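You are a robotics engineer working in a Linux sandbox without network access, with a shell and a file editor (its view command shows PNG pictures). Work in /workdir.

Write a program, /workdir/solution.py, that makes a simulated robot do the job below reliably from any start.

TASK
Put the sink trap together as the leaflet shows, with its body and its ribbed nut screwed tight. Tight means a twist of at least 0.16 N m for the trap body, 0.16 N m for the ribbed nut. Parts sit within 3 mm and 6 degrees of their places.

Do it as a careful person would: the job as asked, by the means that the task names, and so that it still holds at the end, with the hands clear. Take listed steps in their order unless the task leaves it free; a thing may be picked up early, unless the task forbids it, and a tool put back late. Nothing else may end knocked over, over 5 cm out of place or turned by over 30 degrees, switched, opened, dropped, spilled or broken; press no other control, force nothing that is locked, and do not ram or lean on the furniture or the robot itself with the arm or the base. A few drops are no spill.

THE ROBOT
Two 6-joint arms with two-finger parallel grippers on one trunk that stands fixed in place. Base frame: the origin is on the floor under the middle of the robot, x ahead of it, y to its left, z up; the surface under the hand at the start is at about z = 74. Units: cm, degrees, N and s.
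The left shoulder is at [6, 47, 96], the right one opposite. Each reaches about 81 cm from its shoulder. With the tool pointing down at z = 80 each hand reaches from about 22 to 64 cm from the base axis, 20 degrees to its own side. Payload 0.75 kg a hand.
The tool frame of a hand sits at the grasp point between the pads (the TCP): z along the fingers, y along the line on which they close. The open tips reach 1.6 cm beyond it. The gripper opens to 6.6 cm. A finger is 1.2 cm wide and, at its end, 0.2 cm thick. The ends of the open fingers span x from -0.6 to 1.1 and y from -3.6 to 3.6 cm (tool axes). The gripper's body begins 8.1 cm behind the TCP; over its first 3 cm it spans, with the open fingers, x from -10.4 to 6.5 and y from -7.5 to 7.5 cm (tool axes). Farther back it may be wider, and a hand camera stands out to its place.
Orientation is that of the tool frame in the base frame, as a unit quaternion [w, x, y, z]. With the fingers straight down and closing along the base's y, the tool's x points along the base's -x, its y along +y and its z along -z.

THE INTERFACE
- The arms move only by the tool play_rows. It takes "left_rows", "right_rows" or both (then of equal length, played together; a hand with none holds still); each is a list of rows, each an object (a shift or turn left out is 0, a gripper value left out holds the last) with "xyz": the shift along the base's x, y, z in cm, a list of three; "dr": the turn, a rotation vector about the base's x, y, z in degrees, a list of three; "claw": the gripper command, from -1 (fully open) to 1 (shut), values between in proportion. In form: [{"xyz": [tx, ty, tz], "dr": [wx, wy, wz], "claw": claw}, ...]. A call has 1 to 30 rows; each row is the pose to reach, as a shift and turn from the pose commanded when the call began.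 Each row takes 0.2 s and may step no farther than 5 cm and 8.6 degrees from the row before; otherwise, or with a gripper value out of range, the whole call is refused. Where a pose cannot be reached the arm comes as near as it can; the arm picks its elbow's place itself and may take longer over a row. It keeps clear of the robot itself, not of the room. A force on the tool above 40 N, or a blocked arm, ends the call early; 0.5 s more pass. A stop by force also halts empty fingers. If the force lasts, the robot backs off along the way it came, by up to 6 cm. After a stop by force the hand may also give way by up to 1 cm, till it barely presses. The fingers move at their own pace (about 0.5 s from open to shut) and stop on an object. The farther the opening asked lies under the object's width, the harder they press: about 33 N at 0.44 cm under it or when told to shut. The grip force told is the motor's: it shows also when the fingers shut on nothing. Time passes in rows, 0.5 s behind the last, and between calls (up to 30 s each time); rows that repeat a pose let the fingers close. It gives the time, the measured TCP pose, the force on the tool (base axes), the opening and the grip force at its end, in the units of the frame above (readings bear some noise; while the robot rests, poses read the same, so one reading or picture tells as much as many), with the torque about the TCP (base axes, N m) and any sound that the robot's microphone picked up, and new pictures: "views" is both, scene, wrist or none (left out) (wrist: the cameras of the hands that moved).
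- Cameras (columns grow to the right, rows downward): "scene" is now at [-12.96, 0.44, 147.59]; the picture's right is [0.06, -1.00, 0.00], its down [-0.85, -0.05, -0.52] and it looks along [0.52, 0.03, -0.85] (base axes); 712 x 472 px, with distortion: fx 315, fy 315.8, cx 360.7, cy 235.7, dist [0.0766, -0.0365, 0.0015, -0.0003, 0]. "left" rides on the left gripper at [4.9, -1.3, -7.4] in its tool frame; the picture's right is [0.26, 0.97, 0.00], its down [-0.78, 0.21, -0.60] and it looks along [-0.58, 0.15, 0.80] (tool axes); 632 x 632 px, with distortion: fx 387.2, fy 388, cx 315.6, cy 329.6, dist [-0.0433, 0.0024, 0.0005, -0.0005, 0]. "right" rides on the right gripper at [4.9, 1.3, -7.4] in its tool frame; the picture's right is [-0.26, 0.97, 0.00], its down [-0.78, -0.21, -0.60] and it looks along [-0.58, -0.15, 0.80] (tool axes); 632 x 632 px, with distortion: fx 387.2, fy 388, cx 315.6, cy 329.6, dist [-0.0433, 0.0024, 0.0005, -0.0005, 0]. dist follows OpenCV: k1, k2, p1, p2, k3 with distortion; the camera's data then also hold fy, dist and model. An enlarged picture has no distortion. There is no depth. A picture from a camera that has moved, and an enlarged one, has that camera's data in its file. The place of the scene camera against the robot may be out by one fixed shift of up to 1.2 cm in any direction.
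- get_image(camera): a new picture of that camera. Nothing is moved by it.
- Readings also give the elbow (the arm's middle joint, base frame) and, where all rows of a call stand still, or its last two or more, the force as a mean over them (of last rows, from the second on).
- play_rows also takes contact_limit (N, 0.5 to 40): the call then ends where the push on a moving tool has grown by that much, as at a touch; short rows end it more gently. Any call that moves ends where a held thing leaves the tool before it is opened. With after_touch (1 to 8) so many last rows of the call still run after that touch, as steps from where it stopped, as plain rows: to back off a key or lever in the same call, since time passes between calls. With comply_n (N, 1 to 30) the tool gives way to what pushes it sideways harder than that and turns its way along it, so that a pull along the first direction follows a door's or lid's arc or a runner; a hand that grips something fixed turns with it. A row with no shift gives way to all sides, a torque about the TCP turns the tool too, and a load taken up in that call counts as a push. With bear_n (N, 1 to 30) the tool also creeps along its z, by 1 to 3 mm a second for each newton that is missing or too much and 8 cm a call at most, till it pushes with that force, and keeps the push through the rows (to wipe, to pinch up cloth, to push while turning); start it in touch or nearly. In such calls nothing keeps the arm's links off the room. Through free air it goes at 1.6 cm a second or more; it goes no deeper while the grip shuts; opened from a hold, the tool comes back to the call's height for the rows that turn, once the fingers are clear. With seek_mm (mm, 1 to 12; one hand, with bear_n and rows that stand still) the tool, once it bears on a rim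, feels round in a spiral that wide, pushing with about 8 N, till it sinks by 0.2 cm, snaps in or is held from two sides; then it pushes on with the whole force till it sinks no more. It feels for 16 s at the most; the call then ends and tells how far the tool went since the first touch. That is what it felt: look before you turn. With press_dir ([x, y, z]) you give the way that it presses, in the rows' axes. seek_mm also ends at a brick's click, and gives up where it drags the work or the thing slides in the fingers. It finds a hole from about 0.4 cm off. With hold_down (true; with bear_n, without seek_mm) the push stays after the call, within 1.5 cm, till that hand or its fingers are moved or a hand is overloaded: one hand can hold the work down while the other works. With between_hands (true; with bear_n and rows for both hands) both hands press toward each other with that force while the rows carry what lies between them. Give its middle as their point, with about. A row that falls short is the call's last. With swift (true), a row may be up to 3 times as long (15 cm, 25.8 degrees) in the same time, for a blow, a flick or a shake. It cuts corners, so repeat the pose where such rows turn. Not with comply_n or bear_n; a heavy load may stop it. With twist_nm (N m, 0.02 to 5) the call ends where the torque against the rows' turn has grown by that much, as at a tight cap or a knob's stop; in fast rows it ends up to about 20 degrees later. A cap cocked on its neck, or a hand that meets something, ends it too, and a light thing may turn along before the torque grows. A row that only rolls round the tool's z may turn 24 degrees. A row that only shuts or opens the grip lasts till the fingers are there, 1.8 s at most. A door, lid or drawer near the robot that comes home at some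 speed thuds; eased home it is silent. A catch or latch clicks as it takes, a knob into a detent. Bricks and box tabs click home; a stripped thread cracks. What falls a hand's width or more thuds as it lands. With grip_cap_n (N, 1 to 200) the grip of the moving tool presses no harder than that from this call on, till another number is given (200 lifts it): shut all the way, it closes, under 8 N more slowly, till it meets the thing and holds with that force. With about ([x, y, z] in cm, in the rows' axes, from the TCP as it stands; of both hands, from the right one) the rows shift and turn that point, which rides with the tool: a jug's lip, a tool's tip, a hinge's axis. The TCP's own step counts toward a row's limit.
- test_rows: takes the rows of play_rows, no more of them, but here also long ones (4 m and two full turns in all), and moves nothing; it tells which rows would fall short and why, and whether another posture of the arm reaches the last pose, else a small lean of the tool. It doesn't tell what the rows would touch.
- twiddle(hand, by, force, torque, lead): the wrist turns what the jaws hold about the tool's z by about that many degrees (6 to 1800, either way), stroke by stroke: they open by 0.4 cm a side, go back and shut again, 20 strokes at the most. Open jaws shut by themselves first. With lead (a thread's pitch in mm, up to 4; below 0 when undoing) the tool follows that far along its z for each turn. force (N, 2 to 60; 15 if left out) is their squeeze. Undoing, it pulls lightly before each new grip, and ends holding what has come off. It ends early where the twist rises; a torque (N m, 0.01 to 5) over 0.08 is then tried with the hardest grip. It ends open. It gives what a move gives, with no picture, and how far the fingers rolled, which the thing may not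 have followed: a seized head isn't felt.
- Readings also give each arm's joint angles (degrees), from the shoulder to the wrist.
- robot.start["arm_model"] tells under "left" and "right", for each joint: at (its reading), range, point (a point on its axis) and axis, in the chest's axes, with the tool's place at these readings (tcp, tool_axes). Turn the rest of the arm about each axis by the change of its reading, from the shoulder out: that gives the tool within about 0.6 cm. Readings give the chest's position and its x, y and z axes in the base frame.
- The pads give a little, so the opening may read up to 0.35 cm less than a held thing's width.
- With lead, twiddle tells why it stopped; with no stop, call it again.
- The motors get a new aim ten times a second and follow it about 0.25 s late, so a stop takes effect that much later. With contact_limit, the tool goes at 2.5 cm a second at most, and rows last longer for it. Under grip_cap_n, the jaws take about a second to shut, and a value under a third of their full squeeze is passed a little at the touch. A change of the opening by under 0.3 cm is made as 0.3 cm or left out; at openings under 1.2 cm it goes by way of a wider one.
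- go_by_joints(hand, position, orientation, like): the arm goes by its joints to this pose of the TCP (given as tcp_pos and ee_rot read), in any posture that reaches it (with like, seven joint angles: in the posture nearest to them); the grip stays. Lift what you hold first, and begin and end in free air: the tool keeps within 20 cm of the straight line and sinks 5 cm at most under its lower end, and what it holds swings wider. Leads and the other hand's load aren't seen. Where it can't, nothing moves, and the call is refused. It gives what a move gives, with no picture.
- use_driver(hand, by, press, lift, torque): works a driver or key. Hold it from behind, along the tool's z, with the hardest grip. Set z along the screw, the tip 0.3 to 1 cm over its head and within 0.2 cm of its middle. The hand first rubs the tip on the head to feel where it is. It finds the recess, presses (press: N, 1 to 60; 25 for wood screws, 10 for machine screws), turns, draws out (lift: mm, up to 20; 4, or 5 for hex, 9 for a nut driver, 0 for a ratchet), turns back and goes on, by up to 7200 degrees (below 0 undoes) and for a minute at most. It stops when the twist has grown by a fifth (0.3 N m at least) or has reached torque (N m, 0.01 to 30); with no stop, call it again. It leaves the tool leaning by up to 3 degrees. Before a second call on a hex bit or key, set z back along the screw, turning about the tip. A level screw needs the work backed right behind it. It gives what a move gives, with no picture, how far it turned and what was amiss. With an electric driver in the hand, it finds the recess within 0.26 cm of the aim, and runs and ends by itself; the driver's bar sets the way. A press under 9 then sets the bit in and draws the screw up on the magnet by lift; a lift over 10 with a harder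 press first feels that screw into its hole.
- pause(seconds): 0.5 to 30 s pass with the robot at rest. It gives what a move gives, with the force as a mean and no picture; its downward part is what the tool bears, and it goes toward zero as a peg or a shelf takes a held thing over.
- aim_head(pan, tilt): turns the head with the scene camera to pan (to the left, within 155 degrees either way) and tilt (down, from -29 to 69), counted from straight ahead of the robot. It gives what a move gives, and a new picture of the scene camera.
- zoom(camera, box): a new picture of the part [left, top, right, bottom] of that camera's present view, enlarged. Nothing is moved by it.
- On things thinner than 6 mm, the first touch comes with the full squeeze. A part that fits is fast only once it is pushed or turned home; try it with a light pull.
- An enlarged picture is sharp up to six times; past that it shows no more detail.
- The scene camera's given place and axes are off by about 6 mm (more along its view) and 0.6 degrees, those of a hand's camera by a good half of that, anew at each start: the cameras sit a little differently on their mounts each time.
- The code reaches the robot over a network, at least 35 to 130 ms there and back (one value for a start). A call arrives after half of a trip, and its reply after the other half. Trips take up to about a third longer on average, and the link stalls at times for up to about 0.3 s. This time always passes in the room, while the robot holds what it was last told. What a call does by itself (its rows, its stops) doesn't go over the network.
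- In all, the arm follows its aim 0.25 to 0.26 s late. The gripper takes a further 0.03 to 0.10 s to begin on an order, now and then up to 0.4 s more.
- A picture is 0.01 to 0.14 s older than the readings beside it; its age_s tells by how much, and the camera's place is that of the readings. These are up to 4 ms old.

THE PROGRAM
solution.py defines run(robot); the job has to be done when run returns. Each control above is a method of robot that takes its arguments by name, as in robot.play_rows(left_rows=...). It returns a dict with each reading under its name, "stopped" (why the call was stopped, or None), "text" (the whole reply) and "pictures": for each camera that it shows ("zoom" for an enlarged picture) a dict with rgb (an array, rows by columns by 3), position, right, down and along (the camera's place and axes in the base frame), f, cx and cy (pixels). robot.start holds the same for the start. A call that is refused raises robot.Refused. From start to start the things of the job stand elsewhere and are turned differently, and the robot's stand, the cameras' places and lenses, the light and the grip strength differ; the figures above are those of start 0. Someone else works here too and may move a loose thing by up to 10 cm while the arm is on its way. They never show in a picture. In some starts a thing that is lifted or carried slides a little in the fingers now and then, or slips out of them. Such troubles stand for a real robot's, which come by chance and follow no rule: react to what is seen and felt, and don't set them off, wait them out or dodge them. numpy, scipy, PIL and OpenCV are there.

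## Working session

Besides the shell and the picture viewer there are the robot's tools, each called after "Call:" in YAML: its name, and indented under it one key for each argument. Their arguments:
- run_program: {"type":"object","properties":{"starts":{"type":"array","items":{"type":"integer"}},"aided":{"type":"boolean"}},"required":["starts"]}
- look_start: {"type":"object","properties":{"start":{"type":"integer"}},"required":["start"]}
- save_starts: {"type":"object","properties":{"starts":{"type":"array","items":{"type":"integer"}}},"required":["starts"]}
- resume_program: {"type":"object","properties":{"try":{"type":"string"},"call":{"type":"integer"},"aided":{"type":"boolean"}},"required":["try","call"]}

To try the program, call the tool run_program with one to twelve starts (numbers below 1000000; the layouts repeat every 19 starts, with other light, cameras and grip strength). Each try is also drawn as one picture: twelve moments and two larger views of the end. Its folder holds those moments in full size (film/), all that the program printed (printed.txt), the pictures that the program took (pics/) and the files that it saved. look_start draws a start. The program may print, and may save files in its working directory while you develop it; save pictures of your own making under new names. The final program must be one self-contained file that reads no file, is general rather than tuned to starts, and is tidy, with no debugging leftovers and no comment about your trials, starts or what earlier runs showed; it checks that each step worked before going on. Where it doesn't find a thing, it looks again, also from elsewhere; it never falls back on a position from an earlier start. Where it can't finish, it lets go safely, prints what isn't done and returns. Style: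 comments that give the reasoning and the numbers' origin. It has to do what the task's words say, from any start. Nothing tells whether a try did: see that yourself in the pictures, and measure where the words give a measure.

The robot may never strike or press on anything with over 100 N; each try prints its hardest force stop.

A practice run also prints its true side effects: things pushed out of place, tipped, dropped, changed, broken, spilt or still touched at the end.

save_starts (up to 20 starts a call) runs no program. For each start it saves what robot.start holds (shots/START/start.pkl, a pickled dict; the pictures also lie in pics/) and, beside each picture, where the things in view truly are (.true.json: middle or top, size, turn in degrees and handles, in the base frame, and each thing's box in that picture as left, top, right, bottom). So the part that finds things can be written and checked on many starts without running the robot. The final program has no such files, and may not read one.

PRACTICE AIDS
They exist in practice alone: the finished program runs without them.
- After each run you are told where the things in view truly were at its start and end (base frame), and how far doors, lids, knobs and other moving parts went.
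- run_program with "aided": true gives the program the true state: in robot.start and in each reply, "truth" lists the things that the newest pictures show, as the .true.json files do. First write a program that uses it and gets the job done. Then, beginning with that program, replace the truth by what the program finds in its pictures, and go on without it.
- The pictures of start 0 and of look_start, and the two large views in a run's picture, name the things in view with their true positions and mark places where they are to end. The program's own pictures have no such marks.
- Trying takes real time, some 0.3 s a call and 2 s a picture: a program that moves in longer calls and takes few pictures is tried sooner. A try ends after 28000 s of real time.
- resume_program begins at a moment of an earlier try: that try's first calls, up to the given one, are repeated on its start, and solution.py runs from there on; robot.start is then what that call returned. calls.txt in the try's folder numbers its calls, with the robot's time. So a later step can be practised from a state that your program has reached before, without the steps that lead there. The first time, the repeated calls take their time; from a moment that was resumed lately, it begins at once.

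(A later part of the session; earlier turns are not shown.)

```bash
cd /workdir; ls; wc -l src/*.py
```

```text
build.py
dev.py
finger.pkl
lib0.py
mont.py
p1.py
p2.py
pics
poses.pkl
prof.py
rec.py
runs
shots
solution.py
src
start0
t1.py
t2.py
t3.py
t4.py
t5.py
t6.py
t7.py
t8.py
v
   81 src/a_geom.py
  187 src/b_shapes.py
  232 src/c_vision.py
   86 src/d_belief.py
  195 src/e_arm.py
   88 src/f_world.py
  869 total
```

```bash
cd /workdir; cat src/a_geom.py src/b_shapes.py
```

```text
import cv2
import numpy as np
from scipy.spatial import ConvexHull
from scipy.spatial.transform import Rotation

# ------------------------------------------------------------------------------------------
# Geometry.  Lengths are in cm, angles in degrees, poses are 4 x 4 matrices in the base frame.
# ------------------------------------------------------------------------------------------
UP = np.array([0.0, 0.0, 1.0])
DOWN = np.diag([-1.0, 1.0, -1.0])       # the tool's axes with the fingers straight down


def turn(vector):
    """The rotation matrix of a rotation vector in degrees."""
    return cv2.Rodrigues(np.radians(np.array(vector, float)))[0]


def turn_of(matrix):
    """The rotation vector, in degrees, of a rotation matrix."""
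    return np.degrees(Rotation.from_matrix(matrix).as_rotvec())


def yaw(angle):
    return turn([0, 0, angle])


def pitch(angle):
    return turn([0, angle, 0])


def pose(place=(0, 0, 0), axes=None):
    result = np.eye(4)
    result[:3, 3] = place
    if axes is not None:
        result[:3, :3] = axes
    return result


def inverse(frame):
    return pose(-frame[:3, :3].T @ frame[:3, 3], frame[:3, :3].T)


def apply(frame, points):
    return np.asarray(points, float) @ frame[:3, :3].T + frame[:3, 3]


def about(point, vector, shift=(0, 0, 0)):
    """The motion that turns about a point and then shifts."""
    axes = turn(vector)
    return pose(np.asarray(point) - axes @ point + shift, axes)


def length(vector):
    return float(np.linalg.norm(vector))


def unit(vector):
    return np.asarray(vector, float) / max(length(vector), 1e-12)


def swing(start, end):
    """The shortest rotation vector that takes one direction into another."""
    normal = np.cross(start, end)
    return unit(normal) * np.degrees(np.arctan2(length(normal), np.dot(start, end)))


def lean(frame):
    """By how many degrees a frame's z leans from the vertical."""
    return length(swing(frame[:3, 2], UP))


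def bearing(vector):
    return float(np.degrees(np.arctan2(vector[1], vector[0])))


def heading(angle):
    return np.array([np.cos(np.radians(angle)), np.sin(np.radians(angle)), 0.0])


def wrap(angle):
    return (angle + 180.0) % 360.0 - 180.0


# ------------------------------------------------------------------------------------------
# The parts.  Each is made of turned solids, given by their section (radius, height).
# ------------------------------------------------------------------------------------------
class Lathe:
    """A solid of revolution about its z; the section runs anticlockwise round the material."""

    def __init__(self, section, frame=None, faint=()):
        self.frame = np.eye(4) if frame is None else frame
        self.start = np.array(section, float)
        self.end = np.roll(self.start, -1, 0)
        along = self.end - self.start
        self.normal = along[:, ::-1] * [1, -1] / np.linalg.norm(along, axis=1)[:, None]
        self.faint = faint          # corners that show no line unless they are the silhouette
        self.radius, (self.low, self.high) = self.start[:, 0].max(), np.sort(self.start[:, 1])[[0, -1]]

    def edges(self, eye, step):
        """Points, tangents and weights of the rims and silhouettes as seen from eye."""
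        away, side = np.hypot(eye[0], eye[1]), np.arctan2(eye[1], eye[0])
        points, tangents, weights = [], [], []
        for i, ((r, z), (r2, z2), normal) in enumerate(zip(self.start, self.end, self.normal)):
            if r > 0.05:
                angle = side + np.linspace(0, 2 * np.pi, int(2 * np.pi * r / step) + 8, endpoint=False)
                facing = [n[0] * (away * np.cos(angle - side) - r) + n[1] * (eye[2] - z) > 0
                          for n in (self.normal[i - 1], normal)]
                sharp = self.normal[i - 1] @ normal < 0.9 and i not in self.faint
                weight = np.where(facing[0] ^ facing[1], 1.0, 0.6 * (facing[0] & sharp))
                angle, weight = angle[weight > 0], weight[weight > 0]
                cos, sin = np.cos(angle), np.sin(angle)
                points.append(np.stack([r * cos, r * sin, np.full(len(cos), z)], 1))
                tangents.append(np.stack([-sin, cos, 0 * cos], 1))
                weights.append(weight)
            if normal[0] > 0.2:
                cos = (r - normal[1] * (eye[2] - z) / normal[0]) / max(away, 1e-6)
                size = np.hypot(r2 - r, z2 - z)
                count = int(round(size / step))
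                for angle in (side + np.arccos(cos) * np.array([-1, 1]) if abs(cos) < 1 and count else ()):
                    a, b = (np.array([q * np.cos(angle), q * np.sin(angle), h]) for q, h in ((r, z), (r2, z2)))
                    points.append(a + (np.arange(count)[:, None] + 0.5) / count * (b - a))
                    tangents.append(np.tile((b - a) / size, (count, 1)))
                    weights.append(np.ones(count))
        return np.concatenate(points), np.concatenate(tangents), np.concatenate(weights)

    def hides(self, eye, points):
        """Which points have this solid between themselves and the eye."""
        ray = eye - points
        ray /= np.linalg.norm(ray, axis=1)[:, None]
        # The solid is taken 0.1 mm thinner, so that it doesn't hide its own silhouette.
        (r0, z0), (r1, z1) = (self.start - 0.01 * self.normal).T, (self.end - 0.01 * self.normal).T
        p2 = (points[:, :2] ** 2).sum(1)[:, None]
        pd = (points[:, :2] * ray[:, :2]).sum(1)[:, None]
        d2 = (ray[:, :2] ** 2).sum(1)[:, None]
        pz, dz = points[:, 2:], ray[:, 2:]
        flat = np.abs(z1 - z0) < 1e-6
        with np.errstate(all="ignore"):
            t = (z0[flat] - pz) / dz
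            radius = np.sqrt(p2 + 2 * t * pd + t * t * d2)
            hidden = ((t > 0.04) & ((radius - r0[flat]) * (radius - r1[flat]) < 0)).any(1)
            r0, z0, r1, z1 = r0[~flat], z0[~flat], r1[~flat], z1[~flat]
            slope = (r1 - r0) / (z1 - z0)
            here, grows = r0 + slope * (pz - z0), slope * dz
            a, b, c = d2 - grows ** 2, pd - here * grows, p2 - here ** 2
            root = np.sqrt(b * b - a * c)
            for t in ((-b - root) / a, (-b + root) / a):
                z = pz + t * dz
                hidden |= ((t > 0.04) & ((z - z0) * (z - z1) < 0)).any(1)
        return hidden

    def distance(self, points):
        """From each point to the surface."""
        flat = np.stack([np.hypot(points[:, 0], points[:, 1]), points[:, 2]], 1)[:, None] - self.start
        along = self.end - self.start
        share = np.clip((flat * along).sum(2) / (along ** 2).sum(1), 0, 1)
        return np.linalg.norm(flat - share[..., None] * along, axis=2).min(1)

    def skin(self):
        """Points about 1 cm apart on the surface."""
        points = []
        for a, b in zip(self.start, self.end):
            for r, z in np.linspace(a, b, int(length(b - a)) + 1, endpoint=False):
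                points += [r * heading(angle) + z * UP for angle in np.arange(0, 360, 360 / int(6 * r + 1))]
        return np.array(points)


class Block:
    """The convex hull of some corners; lines are those of its edges that show as straight ones."""

    def __init__(self, corners, lines=()):
        self.frame = np.eye(4)
        self.corners = np.array(corners, float)
        self.hull = ConvexHull(self.corners)
        self.planes = np.unique(self.hull.equations.round(6), axis=0)
        self.lines = lines
        self.radius, self.high = 0.0, 0.0

    def edges(self, eye, step):
        points, tangents = [np.zeros((0, 3))], [np.zeros((0, 3))]
        for first, second in self.lines:
            a, b = self.corners[first], self.corners[second]
            count = int(length(b - a) / step) + 1
            points.append(a + (np.arange(count)[:, None] + 0.5) / count * (b - a))
            tangents.append(np.tile(unit(b - a), (count, 1)))
        points = np.concatenate(points)
        return points, np.concatenate(tangents), np.ones(len(points))

    def hides(self, eye, points):
        """Clip each line of sight by the faces, taken 0.1 mm farther in: does a piece remain?"""
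        here = points @ self.planes[:, :3].T + self.planes[:, 3] + 0.01
        there = self.planes[:, :3] @ eye + self.planes[:, 3] + 0.01
        with np.errstate(all="ignore"):
            crossing = here / (here - there)
        enters = np.where(here > 0, np.where(there < here, crossing, np.inf), 0).max(1)
        leaves = np.where((there > 0) & (here <= 0), crossing, 1).min(1)
        return enters < leaves

    def distance(self, points):
        return (points @ self.planes[:, :3].T + self.planes[:, 3]).max(1)

    def skin(self):
        points = []
        for a, b, c in self.corners[self.hull.simplices]:
            count = int(max(length(b - a), length(c - a), length(c - b)) / 1.5) + 1
            points += [a + (i * (b - a) + j * (c - a)) / count
                       for i in range(count + 1) for j in range(count + 1 - i)]
        points = np.array(points)
        kept = np.unique(np.round(points / 1.2), axis=0, return_index=True)[1]
        return np.r_[self.corners, points[kept]]


def box(xs, ys, zs):
    return Block([(x, y, z) for x in xs for y in ys for z in zs])


class Shape:
    def __init__(self, name, *solids):
        self.name, self.solids = name, solids
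        self.radius, self.height = solids[0].radius, solids[0].high
        self.middle = np.array([0, 0, self.height / 2])
        self.skin = np.concatenate([apply(solid.frame, solid.skin()) for solid in solids])
        self.size = np.linalg.norm(self.skin - self.middle, axis=1).max()


# The sections were measured by fitting them to enlarged pictures of each part.
OUTLET_HEIGHT, OUTLET_REACH = 3.2, 5.8
BOWL = Shape("bowl", Lathe([(0, 0), (2.77, 0), (2.9, 0.18), (2.9, 4.2), (2.5, 4.2), (2.5, 5.4),
                            (2.4, 5.6), (2.2, 5.6), (2.2, 0.35), (0, 0.35)], faint=(4, 5, 8)))
BASKET = Shape("basket", Lathe([(0, 0), (1.88, 0), (2.1, 4.3), (1.9, 4.3), (1.7, 0.25), (0.5, 0.25),
                                (0.5, 6.7), (0.36, 6.8), (0, 6.8)], faint=(4, 5)))
SEAL = Shape("seal", Lathe([(2.63, 0), (2.84, 0), (2.9, 0.07), (2.9, 0.32), (2.84, 0.4), (2.63, 0.4),
                            (2.56, 0.32), (2.56, 0.07)], faint=range(8)))
BODY = Shape("body", Lathe([(2.66, 0), (2.95, 0), (2.95, 5.2), (2.6, 5.8), (1.97, 5.8), (1.97, 7.94),
                            (1.92, 8), (1.65, 8), (1.65, 5.25), (2.66, 5.25)], faint=(5, 8, 9)),
             Lathe([(1.54, 2.7), (1.7, 2.7), (1.7, 4.8), (1.85, 4.8), (1.85, OUTLET_REACH),
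                    (1.54, OUTLET_REACH)], pose([0, 0, OUTLET_HEIGHT], pitch(90)), faint=(0, 1, 2)))
PIPE = Shape("pipe", Lathe([(1.3, 0), (1.6, 0), (1.6, 8.5), (1.3, 8.5)]))
WASHER = Shape("washer", Lathe([(1.72, 0), (1.9, 0), (1.95, 0.08), (1.95, 0.5), (1.9, 0.6), (1.72, 0.6),
                                (1.64, 0.5), (1.64, 0.08)], faint=range(8)))
NUT = Shape("nut", Lathe([(2.1, 0), (2.46, 0), (2.46, 2.2), (1.66, 2.2), (1.66, 1.92), (2.1, 1.92)]))
SOCKET = Shape("socket", Lathe([(1.7, 0), (2, 0), (2, 2.08), (2.5, 2.08), (2.8, 4), (2.22, 4), (2.1, 3.85),
                                (2.1, 2.1), (1.3, 2.1), (1.3, 1.8), (1.7, 1.8)], faint=(6,)))
GRID = Shape("grid", Lathe([(0, 0), (2, 0), (2, 1.5), (3, 1.5), (3, 1.68), (1.87, 1.8), (1.75, 1.62),
                            (1.75, 0.25), (0, 0.25)]))
STOPPER = Shape("stopper", Lathe([(0, 0), (1.55, 0), (1.7, 0.8), (1.6, 1), (0.45, 1), (0.45, 1.9),
                                  (0.9, 2.18), (0.9, 3.1), (0.6, 3.3), (0, 3.3)], faint=(2, 4)))
PARTS = (BOWL, BASKET, SEAL, BODY, PIPE, WASHER, NUT, SOCKET, GRID, STOPPER)     # the leaflet's order


def finger(side):
    """A finger in the tool frame with the hand shut, as fitted to the hand cameras' pictures."""
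    blade = [(0.9, 0, 1.45), (-0.07, 0, 1.45), (0.9, 0.2, 1.45), (-0.07, 0.2, 1.45),
             (-2.37, 0.63, -5), (2.22, 0.63, -5), (2.22, 2.95, -5), (-2.37, 2.95, -5)]
    knuckle = [(x, y, z) for y in (0.63, 3.3) for x, z in
               ((1.8, -3.9), (2.85, -5), (2.8, -5.8), (2.2, -8.1), (-2.4, -8.1), (-2.4, -5))]
    return Shape("finger", Block(np.multiply(blade, [1, side, 1]), lines=((0, 1), (1, 4), (2, 6))),
                 Block(np.multiply(knuckle, [1, side, 1])))


FINGERS = {side: finger(side) for side in (-1, 1)}
# The rail, the camera in use, the housing opposite it, and the motor up to the wrist.
PALM = Shape("palm", box((-3, 3), (-7.5, 7.5), (-11, -7.5)), box((3, 6.5), (-3, 3), (-11, -7)),
             box((-12, -3), (-3, 3), (-14, -8.1)), box((-4, 4), (-4.5, 4.5), (-22, -11)))
WIDEST = 6.6


def fingers_at(width):
    return [(FINGERS[side], pose([0, side * width / 2, 0])) for side in (-1, 1)]
```

```bash
cd /workdir; cat src/c_vision.py src/d_belief.py
```

```text
# ------------------------------------------------------------------------------------------
# Seeing: the outlines of known shapes are fitted to the edges of pictures.
# ------------------------------------------------------------------------------------------
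class View:
    """One picture, its camera and its edges."""

    def __init__(self, picture):
        self.rgb = np.ascontiguousarray(picture["rgb"])
        self.height, self.width = self.rgb.shape[:2]
        axes = np.array([picture["right"], picture["down"], picture["along"]], float).T
        self.read = pose(picture["position"], Rotation.from_matrix(axes).as_matrix())
        self.pose = self.read.copy()
        self.focal = np.array([picture["f"], picture.get("fy") or picture["f"]], float)
        self.centre = np.array([picture["cx"], picture["cy"]], float)
        self.dist = np.array(picture.get("dist", np.zeros(5)), float)
        self._edges = {}

    @property
    def place(self):
        return self.pose[:3, 3]

    def project(self, points):
        local = (np.atleast_2d(points) - self.place) @ self.pose[:3, :3]
        x, y = (local[:, :2] / np.maximum(local[:, 2:], 0.3)).T
        k1, k2, p1, p2, k3 = self.dist
        r2 = np.minimum(x * x + y * y, 2.5)     # the lens model folds back far outside the picture
        radial = 1 + r2 * (k1 + r2 * (k2 + r2 * k3))
        bent = np.stack([x * radial + 2 * p1 * x * y + p2 * (r2 + 2 * x * x),
                         y * radial + p1 * (r2 + 2 * y * y) + 2 * p2 * x * y], 1)
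        return bent * self.focal + self.centre

    def rays(self, pixels):
        flat = (np.atleast_2d(pixels) - self.centre) / self.focal
        flat = cv2.undistortPoints(flat.reshape(-1, 1, 2), np.eye(3), self.dist).reshape(-1, 2)
        return np.c_[flat, np.ones(len(flat))] @ self.pose[:3, :3].T

    def on_level(self, pixels, level):
        rays = self.rays(pixels)
        return self.place + rays * ((level - self.place[2]) / rays[:, 2:])

    def scale(self, point):
        """Pixels per cm at a point."""
        return self.focal[0] / max((point - self.place) @ self.pose[:3, 2], 1.0)

    def shows(self, pixels, margin=3):
        return np.all((pixels > margin) & (pixels < np.array([self.width, self.height]) - 1 - margin), 1)

    def edges(self, shrink=1):
        """The colour gradient's tensor (xx, xy, yy), in units of the picture's own grain."""
        if shrink not in self._edges:
            # The logarithm makes an edge in the shade count like one in the light.
            image = np.log(self.rgb.astype(np.float32) + 30)
            if shrink > 1:
                image = cv2.GaussianBlur(image, (0, 0), 0.4 * shrink)[::shrink, ::shrink]
            image = cv2.GaussianBlur(image, (0, 0), 0.9)
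            dx, dy = cv2.Sobel(image, -1, 1, 0, scale=1 / 8), cv2.Sobel(image, -1, 0, 1, scale=1 / 8)
            tensor = np.stack([(dx * dx).mean(2), (dx * dy).mean(2), (dy * dy).mean(2)], 2)
            grain = max(3.0 * np.sqrt(np.median(tensor[..., 0] + tensor[..., 2])), 0.012)
            self._edges[shrink] = tensor / np.float32(grain ** 2)
        return self._edges[shrink]


def edge_strength(tensor, nx, ny):
    """The gradient across a line with this normal, less what runs along it (clutter has both)."""
    xx, xy, yy = tensor[..., 0], tensor[..., 1], tensor[..., 2]
    across = np.maximum(nx * nx * xx + 2 * nx * ny * xy + ny * ny * yy, 0)
    return np.maximum(np.sqrt(across) - 1.5 * np.sqrt(np.maximum(xx + yy - across, 0)), 0)


def saturate(strength):
    return strength ** 2 / (strength ** 2 + 1)


class Thing:
    """Shapes that move as one, at a pose."""

    def __init__(self, members, at):
        self.members = members
        self.shape = members[0][0]
        self.pose = at.copy()
        self.match = self.seen = 0.0        # the share of its visible outline on edges; its length
        self.evidence = None                # the normal equations of the last fit

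    @property
    def middle(self):
        return apply(self.pose, self.shape.middle)

    def solids(self):
        return [(solid, self.pose @ at @ solid.frame) for shape, at in self.members
                for solid in shape.solids]

    def motion_to(self, other):
        """The shift of its middle and the turn that would bring it to another pose."""
        return np.r_[apply(other, self.shape.middle) - self.middle,
                     turn_of(other[:3, :3] @ self.pose[:3, :3].T)]

    def may_hide(self, eye, other):
        """Do the balls round the two overlap as seen from eye?"""
        sights = [thing.middle - eye for thing in (self, other)]
        spans = [np.arcsin(min(1.0, max(shape.size + length(at[:3, 3]) for shape, at in thing.members)
                               / length(sight))) for thing, sight in zip((self, other), sights)]
        return max(spans) > 1.5 or np.arccos(np.clip(unit(sights[0]) @ unit(sights[1]), -1, 1)) < sum(spans)

    def outline(self, view, others=(), spacing=7.0):
        """Visible edge points: in space, in the picture, their normals there, their weights."""
        step = max(spacing / view.scale(self.middle), 0.08)
        solids = self.solids()
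        found = []
        for solid, at in solids:
            points, tangents, weights = solid.edges(apply(inverse(at), view.place), step)
            found.append((apply(at, points), tangents @ at[:3, :3].T, weights))
        points, tangents, weights = (np.concatenate(column) for column in zip(*found))
        keep = view.shows(view.project(points)) & ((points - view.place) @ view.pose[:3, 2] > 1)
        for solid, at in solids + [s for other in others for s in other.solids()]:
            back = inverse(at)
            keep[keep] = ~solid.hides(apply(back, view.place), apply(back, points[keep]))
        points, tangents, weights = points[keep], tangents[keep], weights[keep]
        pixels = view.project(points)
        along = view.project(points + 0.01 * tangents) - pixels
        size = np.maximum(np.linalg.norm(along, axis=1), 1e-9)
        normals = np.stack([-along[:, 1], along[:, 0]], 1) / size[:, None]
        # Points that crowd in the picture, where an edge runs away from the camera, count less.
        weights = weights * np.minimum(size / (0.01 * view.scale(self.middle)), 1.0) * step
        return points, pixels, normals, weights


def nearest_edges(view, pixels, normals, reach):
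    """For each point the offset along its normal to the likeliest edge, and how clear that is."""
    shrink = 1 if reach < 7 else 2 if reach < 16 else 4
    half = int(np.ceil(2.2 * reach / shrink)) + 1
    offsets = np.arange(-half, half + 1, dtype=np.float32)
    tensor = 0
    for slide in (-1.5, 0, 1.5):        # three parallel probes average out the grain
        start = pixels / shrink + slide * normals[:, ::-1] * [1, -1]
        grid = (start[:, None] + offsets[None, :, None] * normals[:, None]).astype(np.float32)
        tensor = tensor + cv2.remap(view.edges(shrink), grid, None, cv2.INTER_LINEAR) / 3
    strength = edge_strength(tensor, normals[:, :1], normals[:, 1:])
    before, here, after = strength[:, :-2], strength[:, 1:-1], strength[:, 2:]
    fine = np.clip(0.5 * (before - after) / np.minimum(before - 2 * here + after, -1e-6), -0.5, 0.5)
    where = (offsets[1:-1] + fine) * shrink
    merit = ((here >= before) & (here > after)) * saturate(here) * np.exp(-0.5 * (where / reach) ** 2)
    best = np.argmax(merit * (1 + here) ** 0.25, 1)
    rows = np.arange(len(best))
    return where[rows, best], merit[rows, best]


def slide_search(view, thing, others, reach, count=3):
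    """The best shifts across the view, up to reach cm, that lay the outline on edges."""
    scale = view.scale(thing.middle)
    shrink = int(max(1, round(scale * 0.07)))       # 0.7 mm a pixel resolves the thinnest rims
    _, pixels, normals, weights = thing.outline(view, others, spacing=4.0 * shrink)
    if len(pixels) < 8:
        return []
    span = int(np.ceil(reach * scale / shrink))
    key = ("layers", shrink, span)
    if key not in view._edges:
        layers = []
        for angle in np.arange(12) * np.pi / 12:
            layer = saturate(edge_strength(view.edges(shrink), np.cos(angle), np.sin(angle)))
            layers.append(np.pad(cv2.GaussianBlur(layer.astype(np.float32), (0, 0), 0.8), span + 1))
        view._edges[key] = layers
    layers = view._edges[key]
    bins = np.round(np.arctan2(normals[:, 1], normals[:, 0]) / (np.pi / 12)).astype(int) % 12
    total = np.zeros((2 * span + 1, 2 * span + 1), np.float32)
    for (u, v), k, weight in zip(np.round(pixels / shrink).astype(int) + 1, bins, weights):
        total += np.float32(weight) * layers[k][v:v + 2 * span + 1, u:u + 2 * span + 1]
    total /= weights.sum()
    peaks = np.argwhere(total >= cv2.dilate(total, np.ones((5, 5))))
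    peaks = sorted(peaks, key=lambda peak: -total[tuple(peak)])[:count]
    middle = view.project(thing.middle)[0]
    distance = length(thing.middle - view.place)
    result = []
    for row, column in peaks:
        ray = unit(view.rays(middle + np.array([column - span, row - span]) * shrink)[0])
        # The view is turned, not shifted, onto the edges: that keeps the outline's shape.
        result.append((float(total[row, column]),
                       about(view.place, swing((thing.middle - view.place) / distance, ray))))
    return result


def settle(view, thing, others, expected, doubt, reaches=(0.2, 0.12, 0.07, 0.04, 0.03)):
    """Gauss-Newton steps that pull the outline onto the edges within reach (cm), against a spring
    toward the expected pose that is as soft as the doubt (a covariance) about it."""
    stiffness = np.linalg.inv(doubt)
    thing.match = thing.seen = 0.0
    for reach in reaches:
        middle = thing.middle
        points, pixels, normals, weights = thing.outline(view, others)
        if len(points) < 8:
            return
        scale = view.scale(middle)
        misses, merits = nearest_edges(view, pixels, normals, max(reach * scale, 1.0))
        slope = np.stack([((view.project(points + 0.01 * axis) - pixels) * normals).sum(1)
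                          for axis in np.eye(3)], 1) / 0.01
        # An edge is good to about 0.1 mm plus half a pixel, anew along each cm of outline.
        noise = 0.01 * scale + 0.5
        rows, misses = np.c_[slope, np.radians(np.cross(points - middle, slope))] / noise, misses / noise
        robust = weights * merits
        for width in (4.0, 2.0, 1.2, 1.2):
            normal, pull = rows.T @ (rows * robust[:, None]), rows.T @ (robust * misses)
            step = np.linalg.solve(normal + stiffness, pull + stiffness @ thing.motion_to(expected))
            robust = weights * merits / (1 + ((misses - rows @ step) / (width * max(1, reach / 0.05))) ** 2)
        thing.pose = about(middle, step[3:], step[:3]) @ thing.pose
        thing.evidence = normal, pull - normal @ step
    _, pixels, normals, weights = thing.outline(view, others)
    if len(pixels) >= 8:
        thing.seen = weights.sum()
        thing.match = weights @ nearest_edges(view, pixels, normals, 0.02 * scale + 0.7)[1] / thing.seen


def locate(view, thing, others, doubt):
    """Find a thing near its pose: slide it over the view at a few distances, settle the best."""
    expected = thing.pose
    sight = unit(thing.middle - view.place)
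    across = np.eye(3) - np.outer(sight, sight)
    reach = 2 * np.sqrt(np.linalg.eigvalsh(across @ doubt[:3, :3] @ across)[-1])
    depth = np.sqrt(sight @ doubt[:3, :3] @ sight)
    others = [other for other in others if other.may_hide(view.place, thing)]
    found = []
    for share in (0, -1, 1) if depth > 0.02 * length(thing.middle - view.place) else (0,):
        thing.pose = pose(sight * depth * share * 0.7) @ expected
        found += [(merit, move @ thing.pose) for merit, move in slide_search(view, thing, others, reach)]
    found.sort(key=lambda entry: -entry[0])
    best = (0.0, 0.0, expected, None)
    for start in [start for merit, start in found[:3] if merit > 0.7 * found[0][0]] + [expected]:
        thing.pose = start
        settle(view, thing, others, expected, doubt)
        if thing.match > best[0]:
            best = (thing.match, thing.seen, thing.pose, thing.evidence)
    thing.match, thing.seen, thing.pose, thing.evidence = best


# ------------------------------------------------------------------------------------------
# Knowing: one Kalman filter holds the errors of the arms and cameras and the parts' poses.
# ------------------------------------------------------------------------------------------
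class Belief:
    """The joint covariance of items that have six numbers each and can be nudged."""

    def __init__(self):
        self.items = []
        self.cov = np.zeros((0, 0))

    def add(self, item, spread):
        item.slot = slice(len(self.cov), len(self.cov) + 6)
        self.items.append(item)
        self.cov = np.pad(self.cov, (0, 6))
        self.loosen(item, spread)
        return item

    def loosen(self, item, spread):
        self.cov[item.slot, item.slot] += np.diag(np.square(spread) * np.ones(6))

    def forget(self, item, spread):
        self.cov[item.slot] = self.cov[:, item.slot] = 0
        self.loosen(item, spread)

    def nudge(self, change):
        for item in self.items:
            item.nudge(change[item.slot])


class Angles:
    """One number for each joint of an arm."""

    def __init__(self, value=0.0):
        self.value = np.full(6, value)

    def nudge(self, change):
        self.value = self.value + change


class Frame:
    """A pose in the base frame or, with a carrier, in that arm's tool frame.  Its six numbers
    are a shift along these axes and a turn about the pivot."""

    def __init__(self, local, pivot=(0, 0, 0), carrier=None):
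        self.local, self.pivot, self.carrier = local, pivot, carrier

    @property
    def pose(self):
        return self.carrier.pose @ self.local if self.carrier else self.local

    def nudge(self, change):
        self.local = about(apply(self.local, self.pivot), change[3:], change[:3]) @ self.local

    def slope(self, point, size):
        """How a point that rides on this frame shifts and turns with each number of the belief."""
        result = self.carrier.slope(point, size) if self.carrier else np.zeros((6, size))
        axes = self.carrier.pose[:3, :3] if self.carrier else np.eye(3)
        lever = point - apply(self.pose, self.pivot)
        result[:, self.slot] = np.block([[axes, np.radians(np.cross(axes.T, lever)).T],
                                         [np.zeros((3, 3)), axes]])
        return result


class Camera(Frame):
    def __init__(self, name, picture, carrier=None):
        self.name, self.wide = name, View(picture)
        self.given = inverse(carrier.read_pose) @ self.wide.read if carrier else self.wide.read
        super().__init__(self.given, carrier=carrier)

    def place(self, view):
        """Put a view from this camera where the camera is believed to be."""
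        read = self.carrier.read_pose @ self.given if self.carrier else self.given
        view.pose = self.pose @ inverse(read) @ view.read


class Part(Frame):
    def __init__(self, shape, members=None, carrier=None):
        super().__init__(np.eye(4), shape.middle, carrier)
        self.shape, self.members = shape, members or [(shape, np.eye(4))]
        self.found = False          # whether its pose is known at all
        self.fitted = False         # whether it is in its place in the trap

    def thing(self):
        return Thing(self.members, self.pose)
```

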